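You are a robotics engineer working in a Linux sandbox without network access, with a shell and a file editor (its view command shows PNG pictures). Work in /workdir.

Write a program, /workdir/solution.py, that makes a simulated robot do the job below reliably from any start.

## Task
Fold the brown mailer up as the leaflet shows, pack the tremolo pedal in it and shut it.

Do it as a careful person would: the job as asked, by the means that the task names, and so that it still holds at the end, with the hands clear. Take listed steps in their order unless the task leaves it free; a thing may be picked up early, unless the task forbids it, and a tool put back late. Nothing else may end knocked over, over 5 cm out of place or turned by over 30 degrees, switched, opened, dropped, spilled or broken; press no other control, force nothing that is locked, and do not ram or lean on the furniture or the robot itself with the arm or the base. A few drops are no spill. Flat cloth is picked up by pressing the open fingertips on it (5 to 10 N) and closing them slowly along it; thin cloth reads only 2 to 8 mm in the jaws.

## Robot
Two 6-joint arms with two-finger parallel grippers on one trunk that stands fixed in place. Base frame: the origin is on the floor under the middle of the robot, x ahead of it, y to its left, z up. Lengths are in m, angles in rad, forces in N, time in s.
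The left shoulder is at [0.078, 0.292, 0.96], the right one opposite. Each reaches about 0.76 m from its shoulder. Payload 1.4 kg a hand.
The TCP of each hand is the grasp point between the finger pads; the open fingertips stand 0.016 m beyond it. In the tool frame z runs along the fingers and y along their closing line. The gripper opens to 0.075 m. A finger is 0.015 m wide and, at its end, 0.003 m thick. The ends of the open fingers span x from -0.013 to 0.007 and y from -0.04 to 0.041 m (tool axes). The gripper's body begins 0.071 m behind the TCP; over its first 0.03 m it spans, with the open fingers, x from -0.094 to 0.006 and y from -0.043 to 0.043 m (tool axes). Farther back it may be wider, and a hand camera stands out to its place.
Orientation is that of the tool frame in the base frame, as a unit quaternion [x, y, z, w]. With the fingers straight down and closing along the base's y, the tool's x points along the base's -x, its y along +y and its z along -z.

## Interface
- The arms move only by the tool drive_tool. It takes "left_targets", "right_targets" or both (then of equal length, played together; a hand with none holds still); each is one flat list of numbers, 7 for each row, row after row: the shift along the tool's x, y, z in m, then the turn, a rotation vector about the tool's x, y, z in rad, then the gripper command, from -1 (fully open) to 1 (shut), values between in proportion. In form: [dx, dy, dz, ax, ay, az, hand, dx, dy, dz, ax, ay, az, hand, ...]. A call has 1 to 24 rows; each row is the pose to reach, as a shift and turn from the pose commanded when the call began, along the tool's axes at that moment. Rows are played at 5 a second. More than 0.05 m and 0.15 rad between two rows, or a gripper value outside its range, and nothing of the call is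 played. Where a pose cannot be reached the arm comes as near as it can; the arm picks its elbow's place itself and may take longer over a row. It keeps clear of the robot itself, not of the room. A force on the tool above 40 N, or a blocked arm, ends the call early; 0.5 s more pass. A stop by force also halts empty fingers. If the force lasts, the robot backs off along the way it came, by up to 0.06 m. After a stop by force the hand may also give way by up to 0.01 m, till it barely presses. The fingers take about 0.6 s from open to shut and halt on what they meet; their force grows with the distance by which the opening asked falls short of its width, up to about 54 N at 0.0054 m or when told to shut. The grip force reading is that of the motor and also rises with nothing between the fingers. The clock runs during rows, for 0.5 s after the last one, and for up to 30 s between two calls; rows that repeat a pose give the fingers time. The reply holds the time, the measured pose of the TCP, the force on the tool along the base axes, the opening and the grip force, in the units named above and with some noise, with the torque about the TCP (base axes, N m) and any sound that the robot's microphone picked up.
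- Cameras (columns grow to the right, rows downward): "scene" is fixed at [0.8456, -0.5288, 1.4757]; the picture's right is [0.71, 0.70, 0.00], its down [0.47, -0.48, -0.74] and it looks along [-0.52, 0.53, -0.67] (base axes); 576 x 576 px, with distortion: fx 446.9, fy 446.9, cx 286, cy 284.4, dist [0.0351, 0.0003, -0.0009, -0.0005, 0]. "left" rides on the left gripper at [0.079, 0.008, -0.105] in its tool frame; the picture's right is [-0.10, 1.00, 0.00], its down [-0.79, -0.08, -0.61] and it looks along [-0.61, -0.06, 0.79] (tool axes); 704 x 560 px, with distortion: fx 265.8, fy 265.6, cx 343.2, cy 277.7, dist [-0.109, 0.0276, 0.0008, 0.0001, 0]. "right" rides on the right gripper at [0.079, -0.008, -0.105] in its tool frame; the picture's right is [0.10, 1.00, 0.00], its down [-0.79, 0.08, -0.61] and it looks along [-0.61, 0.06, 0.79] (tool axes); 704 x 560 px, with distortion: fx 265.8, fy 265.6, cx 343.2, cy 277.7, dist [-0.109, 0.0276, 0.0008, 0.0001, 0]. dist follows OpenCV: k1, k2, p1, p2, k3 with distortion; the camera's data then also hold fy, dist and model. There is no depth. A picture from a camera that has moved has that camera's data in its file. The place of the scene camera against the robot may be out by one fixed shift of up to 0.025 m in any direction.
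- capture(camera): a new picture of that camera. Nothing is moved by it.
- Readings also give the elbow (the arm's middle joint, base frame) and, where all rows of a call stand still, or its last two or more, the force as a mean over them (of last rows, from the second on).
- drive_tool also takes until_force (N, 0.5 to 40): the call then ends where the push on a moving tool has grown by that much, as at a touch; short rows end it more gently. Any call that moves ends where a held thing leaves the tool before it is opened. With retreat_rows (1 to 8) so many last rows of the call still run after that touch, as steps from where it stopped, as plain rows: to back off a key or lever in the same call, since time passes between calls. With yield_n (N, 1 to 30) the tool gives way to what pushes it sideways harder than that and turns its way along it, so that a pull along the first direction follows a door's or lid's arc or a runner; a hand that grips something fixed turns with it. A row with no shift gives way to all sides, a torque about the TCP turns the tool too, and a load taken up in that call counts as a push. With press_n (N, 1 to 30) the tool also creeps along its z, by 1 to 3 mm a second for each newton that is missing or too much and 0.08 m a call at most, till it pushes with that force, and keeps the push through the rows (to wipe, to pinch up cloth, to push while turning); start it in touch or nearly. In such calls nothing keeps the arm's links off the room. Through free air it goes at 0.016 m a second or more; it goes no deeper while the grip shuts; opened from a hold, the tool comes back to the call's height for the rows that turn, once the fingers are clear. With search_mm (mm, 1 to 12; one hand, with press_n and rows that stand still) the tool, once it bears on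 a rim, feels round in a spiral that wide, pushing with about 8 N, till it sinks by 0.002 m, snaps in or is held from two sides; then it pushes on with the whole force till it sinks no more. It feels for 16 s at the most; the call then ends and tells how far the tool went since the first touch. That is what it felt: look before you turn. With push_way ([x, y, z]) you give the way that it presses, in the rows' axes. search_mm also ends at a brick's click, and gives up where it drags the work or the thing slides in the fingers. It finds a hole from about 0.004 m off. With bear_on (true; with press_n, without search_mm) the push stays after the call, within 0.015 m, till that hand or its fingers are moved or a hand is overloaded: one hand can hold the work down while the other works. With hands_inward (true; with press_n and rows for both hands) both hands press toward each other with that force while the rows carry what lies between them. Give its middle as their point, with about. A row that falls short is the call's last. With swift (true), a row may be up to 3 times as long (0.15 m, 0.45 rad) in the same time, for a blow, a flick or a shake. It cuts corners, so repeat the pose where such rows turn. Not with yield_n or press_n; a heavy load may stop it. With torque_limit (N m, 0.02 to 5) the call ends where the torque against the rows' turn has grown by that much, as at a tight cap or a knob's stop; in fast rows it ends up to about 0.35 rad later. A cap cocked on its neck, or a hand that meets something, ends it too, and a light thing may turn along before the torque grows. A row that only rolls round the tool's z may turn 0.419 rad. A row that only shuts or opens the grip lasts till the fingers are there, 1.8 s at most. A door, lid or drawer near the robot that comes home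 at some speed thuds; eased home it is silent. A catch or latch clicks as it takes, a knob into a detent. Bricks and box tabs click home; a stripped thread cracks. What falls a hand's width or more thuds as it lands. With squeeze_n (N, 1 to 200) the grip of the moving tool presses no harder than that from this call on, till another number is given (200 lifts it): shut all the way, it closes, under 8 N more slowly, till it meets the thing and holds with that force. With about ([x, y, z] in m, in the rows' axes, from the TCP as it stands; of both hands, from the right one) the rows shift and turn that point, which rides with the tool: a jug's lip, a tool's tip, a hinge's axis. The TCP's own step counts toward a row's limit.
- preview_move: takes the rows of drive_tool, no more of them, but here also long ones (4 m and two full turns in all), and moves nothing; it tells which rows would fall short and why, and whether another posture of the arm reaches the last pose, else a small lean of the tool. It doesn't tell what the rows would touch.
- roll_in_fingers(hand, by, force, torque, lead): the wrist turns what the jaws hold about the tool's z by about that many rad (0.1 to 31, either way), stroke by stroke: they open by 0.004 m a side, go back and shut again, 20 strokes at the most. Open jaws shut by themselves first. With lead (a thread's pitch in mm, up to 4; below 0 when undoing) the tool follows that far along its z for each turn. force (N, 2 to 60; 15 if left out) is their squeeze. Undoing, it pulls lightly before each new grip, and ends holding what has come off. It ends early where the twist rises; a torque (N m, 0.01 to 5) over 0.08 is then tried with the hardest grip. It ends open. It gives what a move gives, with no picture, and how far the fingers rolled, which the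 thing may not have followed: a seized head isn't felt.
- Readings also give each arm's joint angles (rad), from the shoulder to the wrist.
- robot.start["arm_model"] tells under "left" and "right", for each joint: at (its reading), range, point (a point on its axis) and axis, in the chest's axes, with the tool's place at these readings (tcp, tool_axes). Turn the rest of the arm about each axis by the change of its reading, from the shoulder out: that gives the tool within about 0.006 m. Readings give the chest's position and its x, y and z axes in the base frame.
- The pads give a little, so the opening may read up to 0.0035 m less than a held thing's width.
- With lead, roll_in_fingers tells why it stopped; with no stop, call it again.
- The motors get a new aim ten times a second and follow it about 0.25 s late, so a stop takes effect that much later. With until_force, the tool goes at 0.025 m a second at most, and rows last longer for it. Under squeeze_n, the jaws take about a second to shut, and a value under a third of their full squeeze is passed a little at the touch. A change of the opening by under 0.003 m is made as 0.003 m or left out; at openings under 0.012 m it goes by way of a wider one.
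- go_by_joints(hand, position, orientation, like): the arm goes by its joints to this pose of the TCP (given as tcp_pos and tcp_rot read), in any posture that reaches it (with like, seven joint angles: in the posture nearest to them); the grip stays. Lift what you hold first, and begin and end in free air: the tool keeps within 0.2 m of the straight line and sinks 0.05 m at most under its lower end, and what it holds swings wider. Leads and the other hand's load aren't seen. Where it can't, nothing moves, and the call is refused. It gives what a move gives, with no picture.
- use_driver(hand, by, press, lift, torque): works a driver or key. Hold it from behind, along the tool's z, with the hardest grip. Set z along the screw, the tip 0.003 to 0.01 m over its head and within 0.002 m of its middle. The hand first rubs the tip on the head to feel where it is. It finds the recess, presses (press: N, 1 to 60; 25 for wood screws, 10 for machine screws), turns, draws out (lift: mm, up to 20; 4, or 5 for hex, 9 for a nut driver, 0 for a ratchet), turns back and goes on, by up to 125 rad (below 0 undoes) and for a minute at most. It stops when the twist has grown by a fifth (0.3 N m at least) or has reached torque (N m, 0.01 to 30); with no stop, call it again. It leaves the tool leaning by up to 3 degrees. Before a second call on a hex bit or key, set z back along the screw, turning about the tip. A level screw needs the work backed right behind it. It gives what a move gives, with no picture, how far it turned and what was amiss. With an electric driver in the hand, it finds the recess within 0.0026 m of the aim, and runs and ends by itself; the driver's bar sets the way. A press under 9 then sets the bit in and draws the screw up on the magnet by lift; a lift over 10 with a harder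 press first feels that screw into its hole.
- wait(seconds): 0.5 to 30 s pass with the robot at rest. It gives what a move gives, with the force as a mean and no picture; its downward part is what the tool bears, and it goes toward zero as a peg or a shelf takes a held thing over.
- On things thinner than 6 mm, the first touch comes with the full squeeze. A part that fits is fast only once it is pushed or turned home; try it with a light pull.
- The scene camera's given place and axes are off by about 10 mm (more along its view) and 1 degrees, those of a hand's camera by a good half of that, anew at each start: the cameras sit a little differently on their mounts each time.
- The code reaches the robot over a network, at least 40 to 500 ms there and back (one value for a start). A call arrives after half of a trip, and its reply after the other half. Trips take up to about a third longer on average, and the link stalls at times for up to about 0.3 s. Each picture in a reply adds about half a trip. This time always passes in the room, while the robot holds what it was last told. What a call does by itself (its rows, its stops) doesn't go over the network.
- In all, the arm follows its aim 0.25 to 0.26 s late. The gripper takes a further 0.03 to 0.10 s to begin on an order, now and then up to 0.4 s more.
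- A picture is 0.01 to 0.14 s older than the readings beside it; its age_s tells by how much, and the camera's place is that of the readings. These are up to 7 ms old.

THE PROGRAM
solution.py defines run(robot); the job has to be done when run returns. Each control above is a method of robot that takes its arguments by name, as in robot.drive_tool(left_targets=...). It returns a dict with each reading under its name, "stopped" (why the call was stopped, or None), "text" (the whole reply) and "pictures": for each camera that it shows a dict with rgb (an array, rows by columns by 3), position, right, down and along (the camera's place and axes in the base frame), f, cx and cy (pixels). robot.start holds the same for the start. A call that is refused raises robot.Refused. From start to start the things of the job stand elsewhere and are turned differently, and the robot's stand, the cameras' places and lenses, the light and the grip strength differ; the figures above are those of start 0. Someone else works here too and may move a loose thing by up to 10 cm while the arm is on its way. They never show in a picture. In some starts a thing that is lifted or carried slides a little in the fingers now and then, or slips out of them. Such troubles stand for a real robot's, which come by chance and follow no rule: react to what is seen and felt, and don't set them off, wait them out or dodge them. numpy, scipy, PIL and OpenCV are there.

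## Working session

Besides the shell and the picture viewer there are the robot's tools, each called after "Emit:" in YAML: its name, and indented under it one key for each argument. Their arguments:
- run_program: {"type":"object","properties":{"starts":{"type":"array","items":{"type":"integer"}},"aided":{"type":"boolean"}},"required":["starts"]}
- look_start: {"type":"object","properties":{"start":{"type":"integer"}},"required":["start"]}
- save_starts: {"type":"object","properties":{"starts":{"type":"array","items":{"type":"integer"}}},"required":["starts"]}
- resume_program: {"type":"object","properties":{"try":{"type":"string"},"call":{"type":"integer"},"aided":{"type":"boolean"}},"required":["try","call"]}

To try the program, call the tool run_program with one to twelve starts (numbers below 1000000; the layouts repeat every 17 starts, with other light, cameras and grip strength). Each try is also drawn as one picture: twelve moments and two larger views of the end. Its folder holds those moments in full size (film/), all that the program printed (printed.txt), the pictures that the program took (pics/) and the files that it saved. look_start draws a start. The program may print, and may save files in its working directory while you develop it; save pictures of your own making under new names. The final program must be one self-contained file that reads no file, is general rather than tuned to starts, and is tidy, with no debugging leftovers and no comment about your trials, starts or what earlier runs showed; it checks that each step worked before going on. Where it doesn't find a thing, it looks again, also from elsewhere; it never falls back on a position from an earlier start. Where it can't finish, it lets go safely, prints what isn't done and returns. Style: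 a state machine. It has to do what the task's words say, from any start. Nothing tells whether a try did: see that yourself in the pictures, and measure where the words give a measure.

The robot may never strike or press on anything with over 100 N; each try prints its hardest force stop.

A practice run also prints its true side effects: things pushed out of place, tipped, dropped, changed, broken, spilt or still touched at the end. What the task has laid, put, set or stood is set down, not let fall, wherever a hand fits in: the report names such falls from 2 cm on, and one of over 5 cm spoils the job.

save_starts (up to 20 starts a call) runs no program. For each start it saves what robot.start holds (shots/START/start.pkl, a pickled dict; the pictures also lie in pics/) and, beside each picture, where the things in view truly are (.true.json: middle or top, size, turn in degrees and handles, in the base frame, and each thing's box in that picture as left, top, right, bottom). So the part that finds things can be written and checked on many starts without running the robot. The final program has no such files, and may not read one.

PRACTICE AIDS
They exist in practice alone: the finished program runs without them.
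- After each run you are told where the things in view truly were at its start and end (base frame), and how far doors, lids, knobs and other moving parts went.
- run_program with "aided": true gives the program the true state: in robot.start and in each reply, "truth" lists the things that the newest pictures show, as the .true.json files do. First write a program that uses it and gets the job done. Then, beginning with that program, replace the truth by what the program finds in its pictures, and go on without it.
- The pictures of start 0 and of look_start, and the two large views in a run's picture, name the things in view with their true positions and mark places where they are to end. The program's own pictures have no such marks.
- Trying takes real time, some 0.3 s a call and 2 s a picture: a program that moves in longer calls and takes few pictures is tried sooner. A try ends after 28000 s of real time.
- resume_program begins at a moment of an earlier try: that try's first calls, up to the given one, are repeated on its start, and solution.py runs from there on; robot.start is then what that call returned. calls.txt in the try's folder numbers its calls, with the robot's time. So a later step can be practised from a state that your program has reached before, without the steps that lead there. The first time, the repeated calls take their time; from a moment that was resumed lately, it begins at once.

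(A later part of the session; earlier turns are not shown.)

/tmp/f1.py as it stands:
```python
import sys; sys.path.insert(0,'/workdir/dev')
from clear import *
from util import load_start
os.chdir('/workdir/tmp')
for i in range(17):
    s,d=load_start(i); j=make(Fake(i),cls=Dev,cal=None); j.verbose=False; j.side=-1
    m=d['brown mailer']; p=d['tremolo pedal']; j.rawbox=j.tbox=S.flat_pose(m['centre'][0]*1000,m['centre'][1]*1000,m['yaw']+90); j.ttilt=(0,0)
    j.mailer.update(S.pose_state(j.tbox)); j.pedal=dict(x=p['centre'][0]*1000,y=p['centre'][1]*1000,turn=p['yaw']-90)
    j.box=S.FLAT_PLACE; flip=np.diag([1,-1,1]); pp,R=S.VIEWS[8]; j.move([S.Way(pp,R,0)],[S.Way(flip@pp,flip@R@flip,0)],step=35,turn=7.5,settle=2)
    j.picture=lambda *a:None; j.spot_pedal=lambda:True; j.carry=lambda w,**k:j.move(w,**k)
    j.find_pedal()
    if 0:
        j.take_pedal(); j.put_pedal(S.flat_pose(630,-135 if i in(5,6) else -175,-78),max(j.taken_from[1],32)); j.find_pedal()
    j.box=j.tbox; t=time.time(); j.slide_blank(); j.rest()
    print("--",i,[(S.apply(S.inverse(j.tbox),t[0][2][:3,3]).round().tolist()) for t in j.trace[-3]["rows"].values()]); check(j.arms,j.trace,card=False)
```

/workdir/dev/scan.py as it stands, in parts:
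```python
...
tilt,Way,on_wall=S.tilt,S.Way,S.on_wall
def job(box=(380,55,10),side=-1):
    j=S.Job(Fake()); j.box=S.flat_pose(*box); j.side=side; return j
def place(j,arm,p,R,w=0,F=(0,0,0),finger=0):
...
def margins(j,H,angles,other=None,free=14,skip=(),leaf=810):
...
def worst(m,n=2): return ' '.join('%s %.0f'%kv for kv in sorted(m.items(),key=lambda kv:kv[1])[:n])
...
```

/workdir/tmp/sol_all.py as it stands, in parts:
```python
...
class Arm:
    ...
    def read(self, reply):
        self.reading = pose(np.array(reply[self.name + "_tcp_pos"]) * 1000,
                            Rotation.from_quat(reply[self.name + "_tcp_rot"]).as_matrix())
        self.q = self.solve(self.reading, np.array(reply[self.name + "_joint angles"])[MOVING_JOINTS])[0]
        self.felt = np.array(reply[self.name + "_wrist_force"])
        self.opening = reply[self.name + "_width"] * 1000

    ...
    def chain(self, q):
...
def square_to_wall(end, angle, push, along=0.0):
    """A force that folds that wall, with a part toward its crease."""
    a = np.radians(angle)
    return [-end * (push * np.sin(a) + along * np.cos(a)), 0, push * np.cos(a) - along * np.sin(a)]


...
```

```bash
cd /workdir/dev; cat > /tmp/g2.py <<'E'
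import sys; sys.path.insert(0,'/workdir/dev')
from scan import *
for box in ((350,55,10),(350,55,17),(385,60,6)):
    j=job(box,-1); print(box)
    H=place(j,j.hold,on_wall(1,55,15,180,-4),tilt(-20,-15,-90))
    H2=place(j,j.hold,on_wall(1,100,15,180,-4),tilt(-20,-15,-90))
    for out in (40,25,10,0):
      for lean in (45,35):
        o=[]
        for a,sh,w,rad,oth in((lean+5,-9,36,85,H2),(lean,-9,36,42,H),(103,0,0,42,None)):
            p=on_wall(-1,a if a>90 else a+45-lean,-42,rad,0)+[sh,0,0]
            m=margins(j,place(j,j.work,p,S.ry(a-90 if a>90 else -a+5*(rad>50)*2)@tilt(out,0,90),w),{'back':88,'front':a if a>90 else 20},oth,skip=('front','base',('front ear',-1)))
            o.append(worst(m))
        print(' ',out,lean,' | '.join(o))
E
python3 /tmp/g2.py
```

```text
(350, 55, 10)
  40 45 body 0 elbow 10 | body -9 elbow 13 | m5~T 9 plate~L 16
  40 35 body 17 elbow 19 | body 8 elbow 19 | m5~T 9 plate~L 16
  25 45 body -3 elbow 27 | body -11 elbow 26 | m5~T -2 plate~L 16
  25 35 body 14 hands 35 | body 3 elbow 33 | m5~T -2 plate~L 16
  10 45 body -8 hands 35 | body -5 table 32 | m5~T -2 plate~L 17
  10 35 body 6 hands 35 | body 5 hands 35 | m5~T -2 plate~L 17
  0 45 body -10 hands 35 | body -6 table 33 | m5~T -2 plate~L 20
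  0 35 body 3 hands 35 | body 10 hands 35 | m5~T -2 plate~L 20
(350, 55, 17)
  40 45 body 6 elbow 8 | body 1 elbow 11 | plate~T 13 plate~L 16
  40 35 elbow 18 j3 22 | body 16 elbow 19 | plate~T 13 plate~L 16
  25 45 body -0 elbow 20 | body -5 elbow 20 | m5~T -2 plate~L 16
  25 35 body 18 elbow 31 | body 8 elbow 29 | m5~T -2 plate~L 16
  10 45 body -7 hands 35 | body -4 table 32 | m5~T -2 plate~L 17
  10 35 body 7 hands 35 | body 6 hands 35 | m5~T -2 plate~L 17
  0 45 body -10 hands 35 | body -4 table 33 | m5~T -2 plate~L 20
  0 35 body 2 hands 35 | body 9 hands 35 | m5~T -2 plate~L 20
(385, 60, 6)
  40 45 elbow 20 body 22 | body 21 elbow 23 | m5~T 8 plate~L 16
  40 35 elbow 28 j3 32 | elbow 29 table 30 | m5~T 8 plate~L 16
  25 45 body 20 hands 35 | body 20 table 28 | m5~T -2 plate~L 16
  25 35 hands 35 cmdhands 35 | hands 35 cmdhands 35 | m5~T -2 plate~L 16
  10 45 body 18 hands 35 | body 17 table 32 | m5~T -2 plate~L 17
  10 35 hands 35 cmdhands 35 | hands 35 cmdhands 35 | m5~T -2 plate~L 17
  0 45 body 19 hands 35 | body 15 table 33 | m5~T -2 j4 15
  0 35 body 35 hands 35 | hands 35 cmdhands 35 | m5~T -2 j4 15
```

```bash
cd /workdir/dev; cat > /tmp/g3.py <<'E'
import sys; sys.path.insert(0,'/workdir/dev')
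from scan import *
fr=S.rz(-32)
def ev(c,p,F,poses,ang,boxes=((398,55,4),(382,55,13))):
    M={}
    for box in boxes:
        j=job(box,1)
        H=place(j,j.hold,p,tilt(*c),0,(0,0,-F))
        for (pp,R,w,Fw),a in zip(poses,ang):
            O=place(j,j.work,pp,R,w,Fw)
            for k,v in margins(j,H,a,O,skip=('base',) if a else('base','back')).items(): M[k]=min(M.get(k,99),v)
    dev=np.linalg.norm(H['arm'].chain(H['qc'])[0][:3,3]-H['arm'].chain(H['q'])[0][:3,3])
    return min(M.values()),c,'dev%.0f'%dev,worst(M,3)
poses=[([137,-110,5],fr@tilt(8,2,turn=8),40,(0,3,0)),([137,-110,8],fr@tilt(10,-26,turn=8),40,(0,5,0)),([142,-80,30],tilt(52,-22,turn=-15),40,(0,2,0))]
R=[ev((o,b,y,t),(85,10,3),24,poses,[{}]*3) for o in(-15,-28) for b in(0,-15) for y,t in((0,0),(40,0),(-40,0),(-90,0),(160,30),(130,30))]
for r in sorted(R,key=lambda r:-r[0])[:7]: print(*r[1:])
print()
poses=[(on_wall(1,a,-56,r,5),R,0,S.square_to_wall(1,a,3.5)) for a,r,R in((36,84,tilt(68,4)),(90,84,tilt(54,12)),(120,72,tilt(54,-5)),(136,68,tilt(54,-12)))]
R=[ev((o,0,y,t),(-20,42,3),24,poses,[{'back':a} for a in(36,90,120,136)]) for o,y,t in((-52,180,35),(-52,170,35),(-52,160,35),(-48,170,35),(-52,170,28),(-52,165,42),(-45,165,42))]
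for r in R: print(*r[1:])
E
python3 /tmp/g3.py
```

```text
(-15, -15, 0, 0) dev51 table 29 hands 35 cmdhands 35
(-28, -15, -40, 0) dev59 table 24 hands 28 f-11~L 34
(-28, -15, 0, 0) dev62 table 24 f-11~L 30 hands 35
(-28, -15, 40, 0) dev70 f-11~L 19 table 20 f-11~rw 21
(-15, -15, 40, 0) dev61 hands 16 cmdhands 25 f-11~L 29
(-28, 0, 40, 0) dev58 f-11~L 14 f-11~rw 15 table 16
(-28, 0, -90, 0) dev46 cmdhands 10 hands 18 f-11~L 27

(-52, 0, 180, 35) dev108 plate~L -2 plate~rw -2 plate~T 7
(-52, 0, 170, 35) dev109 j6 -3 table -3 plate~L -2
(-52, 0, 160, 35) dev109 j6 -19 table -14 plate~rfe -2
(-48, 0, 170, 35) dev106 j6 -5 plate~L -2 plate~rw -2
(-52, 0, 170, 28) dev104 j6 -15 table -3 plate~L -2
(-52, 0, 165, 42) dev111 table -8 j6 -0 plate~rfe 1
(-45, 0, 165, 42) dev104 plate~L -2 j6 -2 plate~T -2
```

```bash
cd /workdir/dev; python3 - <<'E'
src=open('/tmp/g3.py').read().split("poses=[([137")[0]
exec(src)
poses=[(on_wall(1,a,-56,r,5),R,0,S.square_to_wall(1,a,3.5)) for a,r,R in((36,84,tilt(68,4)),(90,84,tilt(54,12)),(120,72,tilt(54,-5)),(128,68,tilt(54,-12)))]
for bx in (((396,55,5),(384,55,12)),((384,55,16),)):
  R=[ev((o,0,y,t),(-20,42,3),24,poses,[{'back':a} for a in(36,90,120,128)],bx) for o,y,t in((-52,180,35),(-52,186,35),(-52,192,35),(-52,180,42),(-52,186,40),(-55,186,35),(-55,190,38))]
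  for r in R: print(*r[1:])
  print()
E
```

```text
(-52, 0, 180, 35) dev109 plate~rfe 8 plate~F 9 plate~rw 10
(-52, 0, 186, 35) dev108 plate~rw 7 plate~rfe 8 plate~L 8
(-52, 0, 192, 35) dev107 plate~rw 5 plate~L 7 plate~rfe 8
(-52, 0, 180, 42) dev110 plate~F 8 plate~rfe 8 table 10
(-52, 0, 186, 40) dev109 plate~rfe 8 table 10 plate~L 10
(-55, 0, 186, 35) dev110 plate~rfe 4 table 5 plate~F 8
(-55, 0, 190, 38) dev111 plate~rfe 4 table 5 plate~F 9

(-52, 0, 180, 35) dev107 j6 7 plate~rfe 8 plate~F 9
(-52, 0, 186, 35) dev106 plate~rw 7 plate~rfe 8 plate~L 8
(-52, 0, 192, 35) dev105 plate~rw 5 plate~L 7 plate~rfe 8
(-52, 0, 180, 42) dev110 plate~F 8 plate~rfe 8 table 10
(-52, 0, 186, 40) dev108 plate~rfe 8 table 10 plate~L 10
(-55, 0, 186, 35) dev108 plate~rfe 4 table 5 plate~F 8
(-55, 0, 190, 38) dev109 plate~rfe 4 table 5 plate~F 9
```

```bash
cd /workdir; for s in 18 21 29 23; do echo "## $s"; awk '/== clear pedal/{f=1} /== place blank|GAVE/{f=0} f' runs/080_start$s/log.txt | grep -v rest | cut -c1-135 | head -17; done
```

```text
## 18
== clear pedal call 28 t=60 wall=136 
   look#0 424 0.99 err [0.8, 0.8, 0.1]  1.2s
31 slide_blan: R[490,-98,50] F[-2,-1,0] w0 L[300,166,48] F[0,1,-1] w0 
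32 slide_blan: R[488,-96,0] F[-1,-1,8] w0 L[301,165,3] F[-1,1,6] w0 
33 slide_blan: R[444,-93,1] F[5,1,8] w0 L[401,224,1] F[1,0,0] w0 box[1,23,-10,0,1] 
34 slide_blan: R[444,-95,71] F[0,0,0] w0 L[387,224,73] F[0,0,-1] w0 box[0,23,-10,0,1] 
   look#1 551 0.99 err [1.1, 0.8, -0.1]  1.4s
38 slide_blan: R[454,-94,50] F[0,0,1] w0 L[316,196,49] F[1,0,0] w0 
39 slide_blan: R[454,-94,1] F[2,1,9] w0 L[315,195,3] F[-1,-1,5] w0 
40 slide_blan: R[446,-93,1] F[6,0,11] w0 L[402,223,2] F[0,0,1] w0 box[10,3,-5,0,1] 
41 slide_blan: R[443,-94,70] F[0,0,-1] w0 L[387,224,72] F[0,0,0] w0 box[10,4,-6,0,1] 
   look#2 551 1.00 err [0.2, 1.1, 0.4]  1.3s
45 slide_blan: R[447,-94,49] F[0,0,0] w0 L[339,209,49] F[0,0,0] w0 
46 slide_blan: R[447,-94,1] F[2,0,9] w0 L[339,208,3] F[1,0,7] w0 
47 slide_blan: R[441,-93,1] F[5,-1,11] w0 L[401,223,1] F[-1,0,1] w0 box[10,2,-4,0,1] 
48 slide_blan: R[441,-95,69] F[-1,-1,-1] w0 L[385,224,72] F[0,0,0] w0 box[9,2,-4,0,1] 
   look#3 541 1.00 err [0.4, 0.5, 0.2]  1.4s
## 21
== clear pedal call 17 t=28 wall=89 
   look#0 378 0.99 err [0.2, 0.1, 0.1]  1.3s
20 slide_blan: R[491,-87,47] F[-1,-1,0] w0 L[317,109,50] F[-1,0,0] w0 
21 slide_blan: R[488,-89,1] F[-1,1,12] w0 L[317,109,5] F[1,0,13] w0 
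22 slide_blan: R[444,-89,1] F[5,0,9] w0 L[418,169,4] F[-7,-2,14] w0 box[50,18,-26,0,1] 
23 slide_blan: R[439,-95,68] F[0,0,0] w0 L[441,170,70] F[-1,0,-1] w0 box[52,19,-27,0,1] 
   look#1 563 0.99 err [0.5, -0.3, -0.3]  1.3s
27 slide_blan: R[459,-93,46] F[-2,-1,0] w0 L[328,202,47] F[1,-1,-1] w0 
28 slide_blan: R[457,-93,0] F[2,1,13] w0 L[327,200,4] F[-1,0,16] w0 
29 slide_blan: R[448,-92,0] F[6,0,13] w0 L[368,220,4] F[-6,-2,12] w0 box[14,5,-6,0,1] 
30 slide_blan: R[442,-96,70] F[1,-1,-1] w0 L[386,224,70] F[0,0,-1] w0 box[15,6,-7,0,1] 
   look#2 540 1.00 err [0.8, 0.0, -0.2]  1.3s
34 slide_blan: R[454,-91,47] F[1,1,0] w0 L[360,215,47] F[1,-1,0] w0 
35 slide_blan: R[451,-90,0] F[0,0,10] w0 L[358,216,3] F[2,-1,17] w0 
36 slide_blan: R[447,-91,0] F[6,1,14] w0 L[369,222,4] F[-6,-3,11] w0 box[3,1,-1,0,1] 
37 slide_blan: R[442,-95,70] F[2,1,-1] w0 L[384,224,69] F[1,0,0] w0 box[3,2,-2,0,1] 
   look#3 534 1.00 err [1.1, -0.1, -0.3]  1.4s
## 29
== clear pedal call 41 t=91 wall=203 
   look#0 371 0.81 err [-0.8, -1.0, 0.4]  3.9s
45 slide_blan: R[448,70,48] F[1,1,0] w0 L[303,213,48] F[-2,0,0] w0 
46 slide_blan: R[445,69,5] F[-2,-2,19] w0 L[303,212,3] F[-1,0,5] w0 
   !! left hand out of reach, approached as far as the arm can: row 23 (row 23: the arm can't take that pose from this posture; short b
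!!!! HITCH place blank a pose was out of reach
   !! stopped in row 4 (left hand): the force on the tool passed its limit at 40 N (the readings are from after the stop); the commande
!!!! in recover a move was stopped: stopped in row 4 (left hand): the force on the tool passed its limit at 40 N (the readings are from
== recovered call 49 t=112 wall=262 
   look#1 167 0.85 err [3.2, -2.3, -0.3]  1.3s
52 slide_blan: R[490,-16,48] F[-2,0,0] w0 L[309,181,48] F[1,-1,1] w0 box[-3,2,0,0,1] 
53 slide_blan: R[487,-18,3] F[-4,-3,17] w0 L[310,181,3] F[1,0,14] w0 box[-3,2,0,0,1] 
54 slide_blan: R[448,-87,3] F[4,5,10] w0 L[420,167,6] F[-1,1,1] w0 box[-14,-19,-15,0,1] 
55 slide_blan: R[443,-94,71] F[2,2,0] w0 L[398,174,76] F[0,-1,-1] w0 box[-15,-19,-16,0,1] 
   look#2 553 0.99 err [1.5, -1.9, 0.8]  1.3s
59 slide_blan: R[463,-74,47] F[0,0,0] w0 L[321,210,47] F[2,0,0] w0 box[-1,2,-1,0,1] 
60 slide_blan: R[462,-73,2] F[1,1,13] w0 L[322,209,3] F[0,-1,12] w0 box[-1,2,-1,0,1] 
## 23
== clear pedal call 32 t=58 wall=147 
   look#0 324 0.98 err [-0.2, -0.0, 0.1]  1.1s
35 slide_blan: R[507,46,48] F[-2,-1,1] w0 L[363,335,47] F[0,0,-1] w0 
36 slide_blan: R[503,44,2] F[-2,-2,14] w0 L[364,334,2] F[1,-1,11] w0 
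37 slide_blan: R[442,-89,1] F[2,5,9] w0 L[381,229,3] F[-2,5,9] w0 box[-50,-77,-10,0,1] 
38 slide_blan: R[441,-93,71] F[0,0,-2] w0 L[385,225,72] F[1,-1,0] w0 box[-52,-78,-10,0,1] 
   look#1 501 1.00 err [-0.4, -0.2, -1.0]  1.3s
42 slide_blan: R[464,-62,48] F[0,1,0] w0 L[382,248,48] F[2,0,-1] w0 
43 slide_blan: R[463,-62,1] F[3,0,12] w0 L[382,248,3] F[1,-1,13] w0 
44 slide_blan: R[446,-88,0] F[4,5,10] w0 L[382,228,3] F[-1,5,10] w0 box[-9,-14,-2,0,1] 
45 slide_blan: R[440,-93,70] F[0,0,-1] w0 L[385,224,71] F[-1,-1,0] w0 box[-10,-14,-2,0,1] 
   look#2 486 1.00 err [-0.6, -0.5, -0.5]  1.4s
```

```bash
cd /workdir; grep -A24 "^47 " runs/080_start29/texts.txt | grep -E "tcp_pos|wrist_force|joint|reach" | cut -c1-260; grep -A24 "^48 " runs/080_start29/texts.txt | grep -E "tcp_pos|wrist_force|joint ang|stopp" | cut -c1-200;  grep -B1 -A3 "calib n" runs/080_start29/log.txt | cut -c1-150| head; python3 /tmp/f1.py 2>&1 | cut -c1-170 | head -60
```

```text
left_tcp_pos: [0.5768, 0.1459, 0.7828]
left_wrist_force: [-0.8, 2.0, 35.1]
left_joint angles: [0.321, 1.421, 0.0, 0.279, 1.293, 1.471, -0.857]
left hand out of reach, approached as far as the arm can: row 23 (row 23: the arm can't take that pose from this posture; short by 0.009 m and 0.0 rad)
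right_tcp_pos: [0.4615, -0.0697, 0.768]
right_wrist_force: [1.5, 1.7, 8.5]
right_joint angles: [0.499, 0.675, 0.0, 1.878, 0.101, 1.299, -0.958]
left joints allow a turn about the tool's z of: [0.0, 0.0]
right joints allow a turn about the tool's z of: [3.142, -1.047]
left_tcp_pos: [0.5551, 0.157, 0.7629]
left_tcp_pos: [0.5551, 0.157, 0.7629]
left_wrist_force: [-22.7, 6.7, -1.2]
left_joint angles: [0.326, 1.365, 0.0, 0.478, 1.244, 1.51, -0.855]
right_tcp_pos: [0.4611, -0.0693, 0.7695]
right_wrist_force: [-2.0, -1.4, 4.7]
right_joint angles: [0.499, 0.672, 0.0, 1.878, 0.103, 1.295, -0.96]
stopped in row 4 (left hand): the force on the tool passed its limit at 40 N (the readings are from after the stop); the commanded pose is now the measured one
left_tcp_pos: [0.5633, 0.1541, 0.7721]
11 calibrate: R[30,-141,110] F[-2,1,0] w0 L[31,141,110] F[-1,0,1] w0 box[-54,-5,-4,0,0] 
   calib n8 misfit 1.0 max 1.6 gauge [-18.2, -4.4, -0.9] at [283.0, 69.0, 80.0] 2s
== survey call 14 t=30 wall=78 
15 find_pedal: R[501,-139,190] F[-2,-2,-1] w0 
   pedal True true [0.565, -0.128, 0.756] 162.0 tilt 0 err [3.5, -9.8, 1.0]
-- 0 [[32.0, -165.0, 3.0], [35.0, 159.0, 3.0]]
1 <module> r j4 7
-- 1 [[28.0, -161.0, 3.0], [36.0, 163.0, 3.0]]
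-- 2 [[36.0, -163.0, 3.0], [28.0, 161.0, 3.0]]
-- 3 [[27.0, -166.0, 3.0], [151.0, 44.0, 3.0]]
-- 4 [[29.0, -162.0, 3.0], [80.0, 99.0, 3.0]]
-- 5 [[34.0, -165.0, 3.0], [28.0, 159.0, 3.0]]
3 slide_blan l.f10 leaflet -6; l.f-10 leaflet -4; l.plate leaflet -10; l.cam leaflet -6
4 slide_blan l.f10 leaflet -28; l.f11 leaflet -22; l.f-10 leaflet -26; l.plate leaflet -32; l.cam leaflet -29; l.f-11 leaflet -13; l.stalk leaflet -11; l.m5 leaflet -10
5 slide_blan l.f10 leaflet -25; l.f11 leaflet -19; l.f-10 leaflet -23; l.f-11 leaflet -10; l.plate leaflet -29; l.stalk leaflet -8; l.cam leaflet -25; l.m5 leaflet -7
-- 6 [[25.0, -166.0, 3.0], [28.0, 158.0, 3.0]]
-- 7 [[30.0, -163.0, 3.0], [80.0, 98.0, 3.0]]
-- 8 [[31.0, -162.0, 3.0], [36.0, 162.0, 3.0]]
1 <module> r j4 7
-- 9 [[26.0, -166.0, 3.0], [76.0, 95.0, 3.0]]
-- 10 [[25.0, -165.0, 3.0], [151.0, 44.0, 3.0]]
-- 11 [[28.0, -166.0, 3.0], [28.0, 111.0, 3.0]]
-- 12 [[25.0, -165.0, 3.0], [151.0, 44.0, 3.0]]
-- 13 [[28.0, -167.0, 3.0], [33.0, 157.0, 3.0]]
-- 14 [[27.0, -163.0, 3.0], [153.0, 45.0, 3.0]]
-- 15 [[33.0, -160.0, 3.0], [33.0, 164.0, 3.0]]
-- 16 [[27.0, -165.0, 3.0], [152.0, 44.0, 3.0]]
```

```bash
cd /workdir; for s in 17 18 28; do echo "## $s"; awk '/== right wing/{f=1} /GAVE/{f=0} f' runs/080_start$s/log.txt | grep -v "rest:\|recover:" | cut -c1-150 | head -24; done
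```

```text
## 17
== right wing call 318 t=828 wall=2490 ri97 rfe89 rt82 ro90 rbe89 F90 lo90 lt84 lfe89 li96 lbe89 B89 rw90 lw90
319 bend_tuck: R[45,-41,172] F[-1,0,0] w40 
320 bend_tuck: g54 R[45,-42,171] F[-1,-1,0] w2 L2
321 bend_tuck: g54 R[38,-43,156] F[-1,2,3] w2 box[2,0,0,0,0] L-4 T77
322 bend_tuck: R[-1,-61,197] F[1,1,0] w30 L2 T38
== tuck call 323 t=844 wall=2562 ri97 rfe89 rt82 ro90 rbe89 F90 lo90 lt84 lfe89 li96 lbe89 B90 rw90 lw90 T38
324 fold_tuck: R[31,-22,186] F[-1,1,1] w19 T43
325 fold_tuck: R[43,-27,111] F[-3,-1,3] w36 L6 T136
326 release_fr: L[-47,33,40] F[1,1,0] w22 box[2,0,-1,0,0] 
327 let_go: L[-47,80,97] F[1,-1,0] w22 box[2,0,-1,0,0] 
328 brace_fron: L[-65,16,48] F[0,1,0] w0 box[2,0,-1,0,0] 
329 brace_fron: L[-48,16,37] F[-2,0,1] w0 box[4,0,-2,0,0] B91
   !! stopped in row 7 (right hand): the held thing left the tool; the commanded pose is now the measured one
331 close_lid: g4 R[7,-26,103] F[4,1,2] w31 box[2,-2,-5,3,3] L36 T140
332 close_lid: g4 R[-9,-27,87] F[1,-1,3] w32 box[-2,-4,-12,0,0] L57 T134
333 close_lid: R[-14,-26,59] F[1,0,8] w45 box[-2,-4,-12,0,0] L92 T88
334 close_lid: R[-14,-24,61] F[2,-2,4] w45 box[-2,-4,-12,0,0] 
335 close_lid: R[-32,-61,121] F[0,0,0] w60 box[1,-4,-12,0,0] L86 T94
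336 close_lid: L[-61,111,94] F[0,-1,-1] w0 box[1,-4,-12,0,0] L80 T98
   look#30 306 0.87 err [-0.2, -0.1, 0.2] L82/80 T102/98 1.0s
!!!! HITCH lid the lid did not stay shut
   look#31 304 0.82 err [-1.5, 3.6, 0.1] T102/98 0.5s
== recovered call 346 t=896 wall=2726 ri97 rfe89 rt82 ro90 rbe89 F90 lo90 lt84 lfe89 li95 lbe89 B91 rw90 lw89 L80 T98
347 hold_front: L[-47,86,110] F[2,1,1] w27 box[2,-4,0,0,0] 
## 18
== right wing call 327 t=846 wall=2432 lbe89 lt80 lo90 lw91 li99 B89 lfe89 rfe89 F90 ro90 rbe89 rt82 ri97 rw91
328 bend_tuck: R[46,-42,180] F[0,0,0] w40 box[-1,-2,0,0,0] 
329 bend_tuck: g51 R[47,-42,180] F[-1,-1,2] w2 box[-1,-2,0,0,0] 
330 bend_tuck: g51 R[38,-42,158] F[-3,-5,2] w2 box[-1,-2,0,0,0] L-9 T83
331 bend_tuck: R[0,-59,204] F[0,0,-1] w31 box[-1,-2,0,0,0] L-1 T41
== tuck call 332 t=861 wall=2493 lbe89 lt80 lo90 lw91 li99 B89 lfe89 rfe89 T41 F90 ro90 rbe89 rt82 ri97 rw90
333 fold_tuck: R[31,-22,192] F[0,0,0] w19 box[-1,-2,0,0,0] 
334 fold_tuck: R[45,-25,119] F[-2,0,2] w36 box[-1,-2,0,0,0] L4 T130
335 release_fr: L[-47,30,44] F[-1,0,1] w22 box[-1,-2,0,0,0] 
336 let_go: L[-47,77,101] F[0,-1,-1] w22 box[-1,-2,0,0,0] 
337 brace_fron: L[-62,14,49] F[0,0,2] w0 box[-1,-2,0,0,0] 
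338 brace_fron: L[-46,13,41] F[-3,1,0] w0 box[4,-1,-2,0,0] B91
339 close_lid: g3 R[9,-23,105] F[2,1,3] w32 box[4,-2,-2,0,0] L40
340 close_lid: g4 R[-7,-23,88] F[3,0,2] w32 box[3,-3,-4,0,0] L62 T122
341 close_lid: R[-10,-24,60] F[1,0,5] w44 box[3,-3,-4,0,0] L92 T88
342 close_lid: R[-12,-23,62] F[0,-1,-1] w44 box[3,-3,-4,0,0] 
343 close_lid: R[-28,-60,122] F[0,0,-1] w60 box[6,-2,-4,0,0] 
344 close_lid: L[-62,108,96] F[0,0,-1] w0 box[6,-2,-4,0,0] 
   look#31 385 0.97 err [0.5, 1.8, 0.6] lt85/81 li95/99 L98/91 T90/88 rt85/82 1.3s
== lid call 349 t=904 wall=2616 lbe89 lt81 lo90 lw91 li99 B91 lfe89 L91 rfe89 T88 F89 ro90 rbe89 rt82 ri97 rw90
DONE
## 28
== right wing call 323 t=769 wall=2322 lbe89 lw90 lo90 lt80 li99 B89 lfe89 F90 rw90 rbe89 ri90 rt89 ro90 rfe89
324 bend_tuck: R[47,-40,180] F[1,0,1] w40 
325 bend_tuck: g52 R[48,-40,179] F[-2,-1,-1] w2 
326 bend_tuck: g52 R[38,-40,157] F[-2,-2,2] w2 L-7 T82
327 bend_tuck: R[-1,-59,202] F[1,0,-1] w30 L0 T40
== tuck call 328 t=783 wall=2387 lbe89 lw90 lo90 lt80 li99 B89 T40 lfe89 F90 rw90 rbe89 ri90 rt89 ro90 rfe89
329 fold_tuck: R[31,-22,192] F[0,1,2] w20 
330 fold_tuck: R[46,-25,119] F[-1,0,2] w36 L4 T132
331 release_fr: L[-47,33,43] F[-1,1,0] w22 
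332 let_go: L[-45,80,100] F[-1,-1,-1] w22 
333 brace_fron: L[-64,15,46] F[0,0,1] w0 
334 brace_fron: L[-48,14,37] F[-1,0,2] w0 box[3,-1,-1,0,0] 
335 close_lid: g4 R[11,-22,105] F[4,1,2] w31 box[2,-1,-1,0,1] L38
336 close_lid: g5 R[-6,-22,88] F[2,-1,1] w31 box[1,-2,-3,0,0] L60 T126
337 close_lid: R[-9,-25,60] F[0,-1,7] w43 box[2,-2,-3,0,0] B91 L92 T88
338 close_lid: R[-12,-22,62] F[3,1,2] w44 box[2,-2,-3,0,0] 
339 close_lid: R[-29,-57,121] F[0,1,-1] w60 box[6,-1,-3,0,0] 
340 close_lid: L[-60,111,93] F[-1,-1,-2] w0 box[6,-1,-3,0,0] 
   look#29 430 0.92 err [0.4, -1.9, 0.4] lt85/80 li95/99 L85/91 T90/88 ri95/91 rt85/89 1.8s
!!!! HITCH lid the lid did not stay shut
   look#30 454 0.92 err [0.6, -2.5, 0.4] lt85/80 li95/99 L85/91 ri95/91 rt85/89 0.9s
== recovered call 350 t=829 wall=2512 lbe89 lw90 lo90 lt80 li99 B91 L91 T88 lfe89 F89 rw90 rbe89 ri91 rt89 ro90 rfe89
351 hold_front: L[-46,87,107] F[0,0,0] w27 box[-1,3,0,0,0] 
352 hold_front: L[-35,18,59] F[-1,1,10] w27 box[2,-3,0,0,0] 
```

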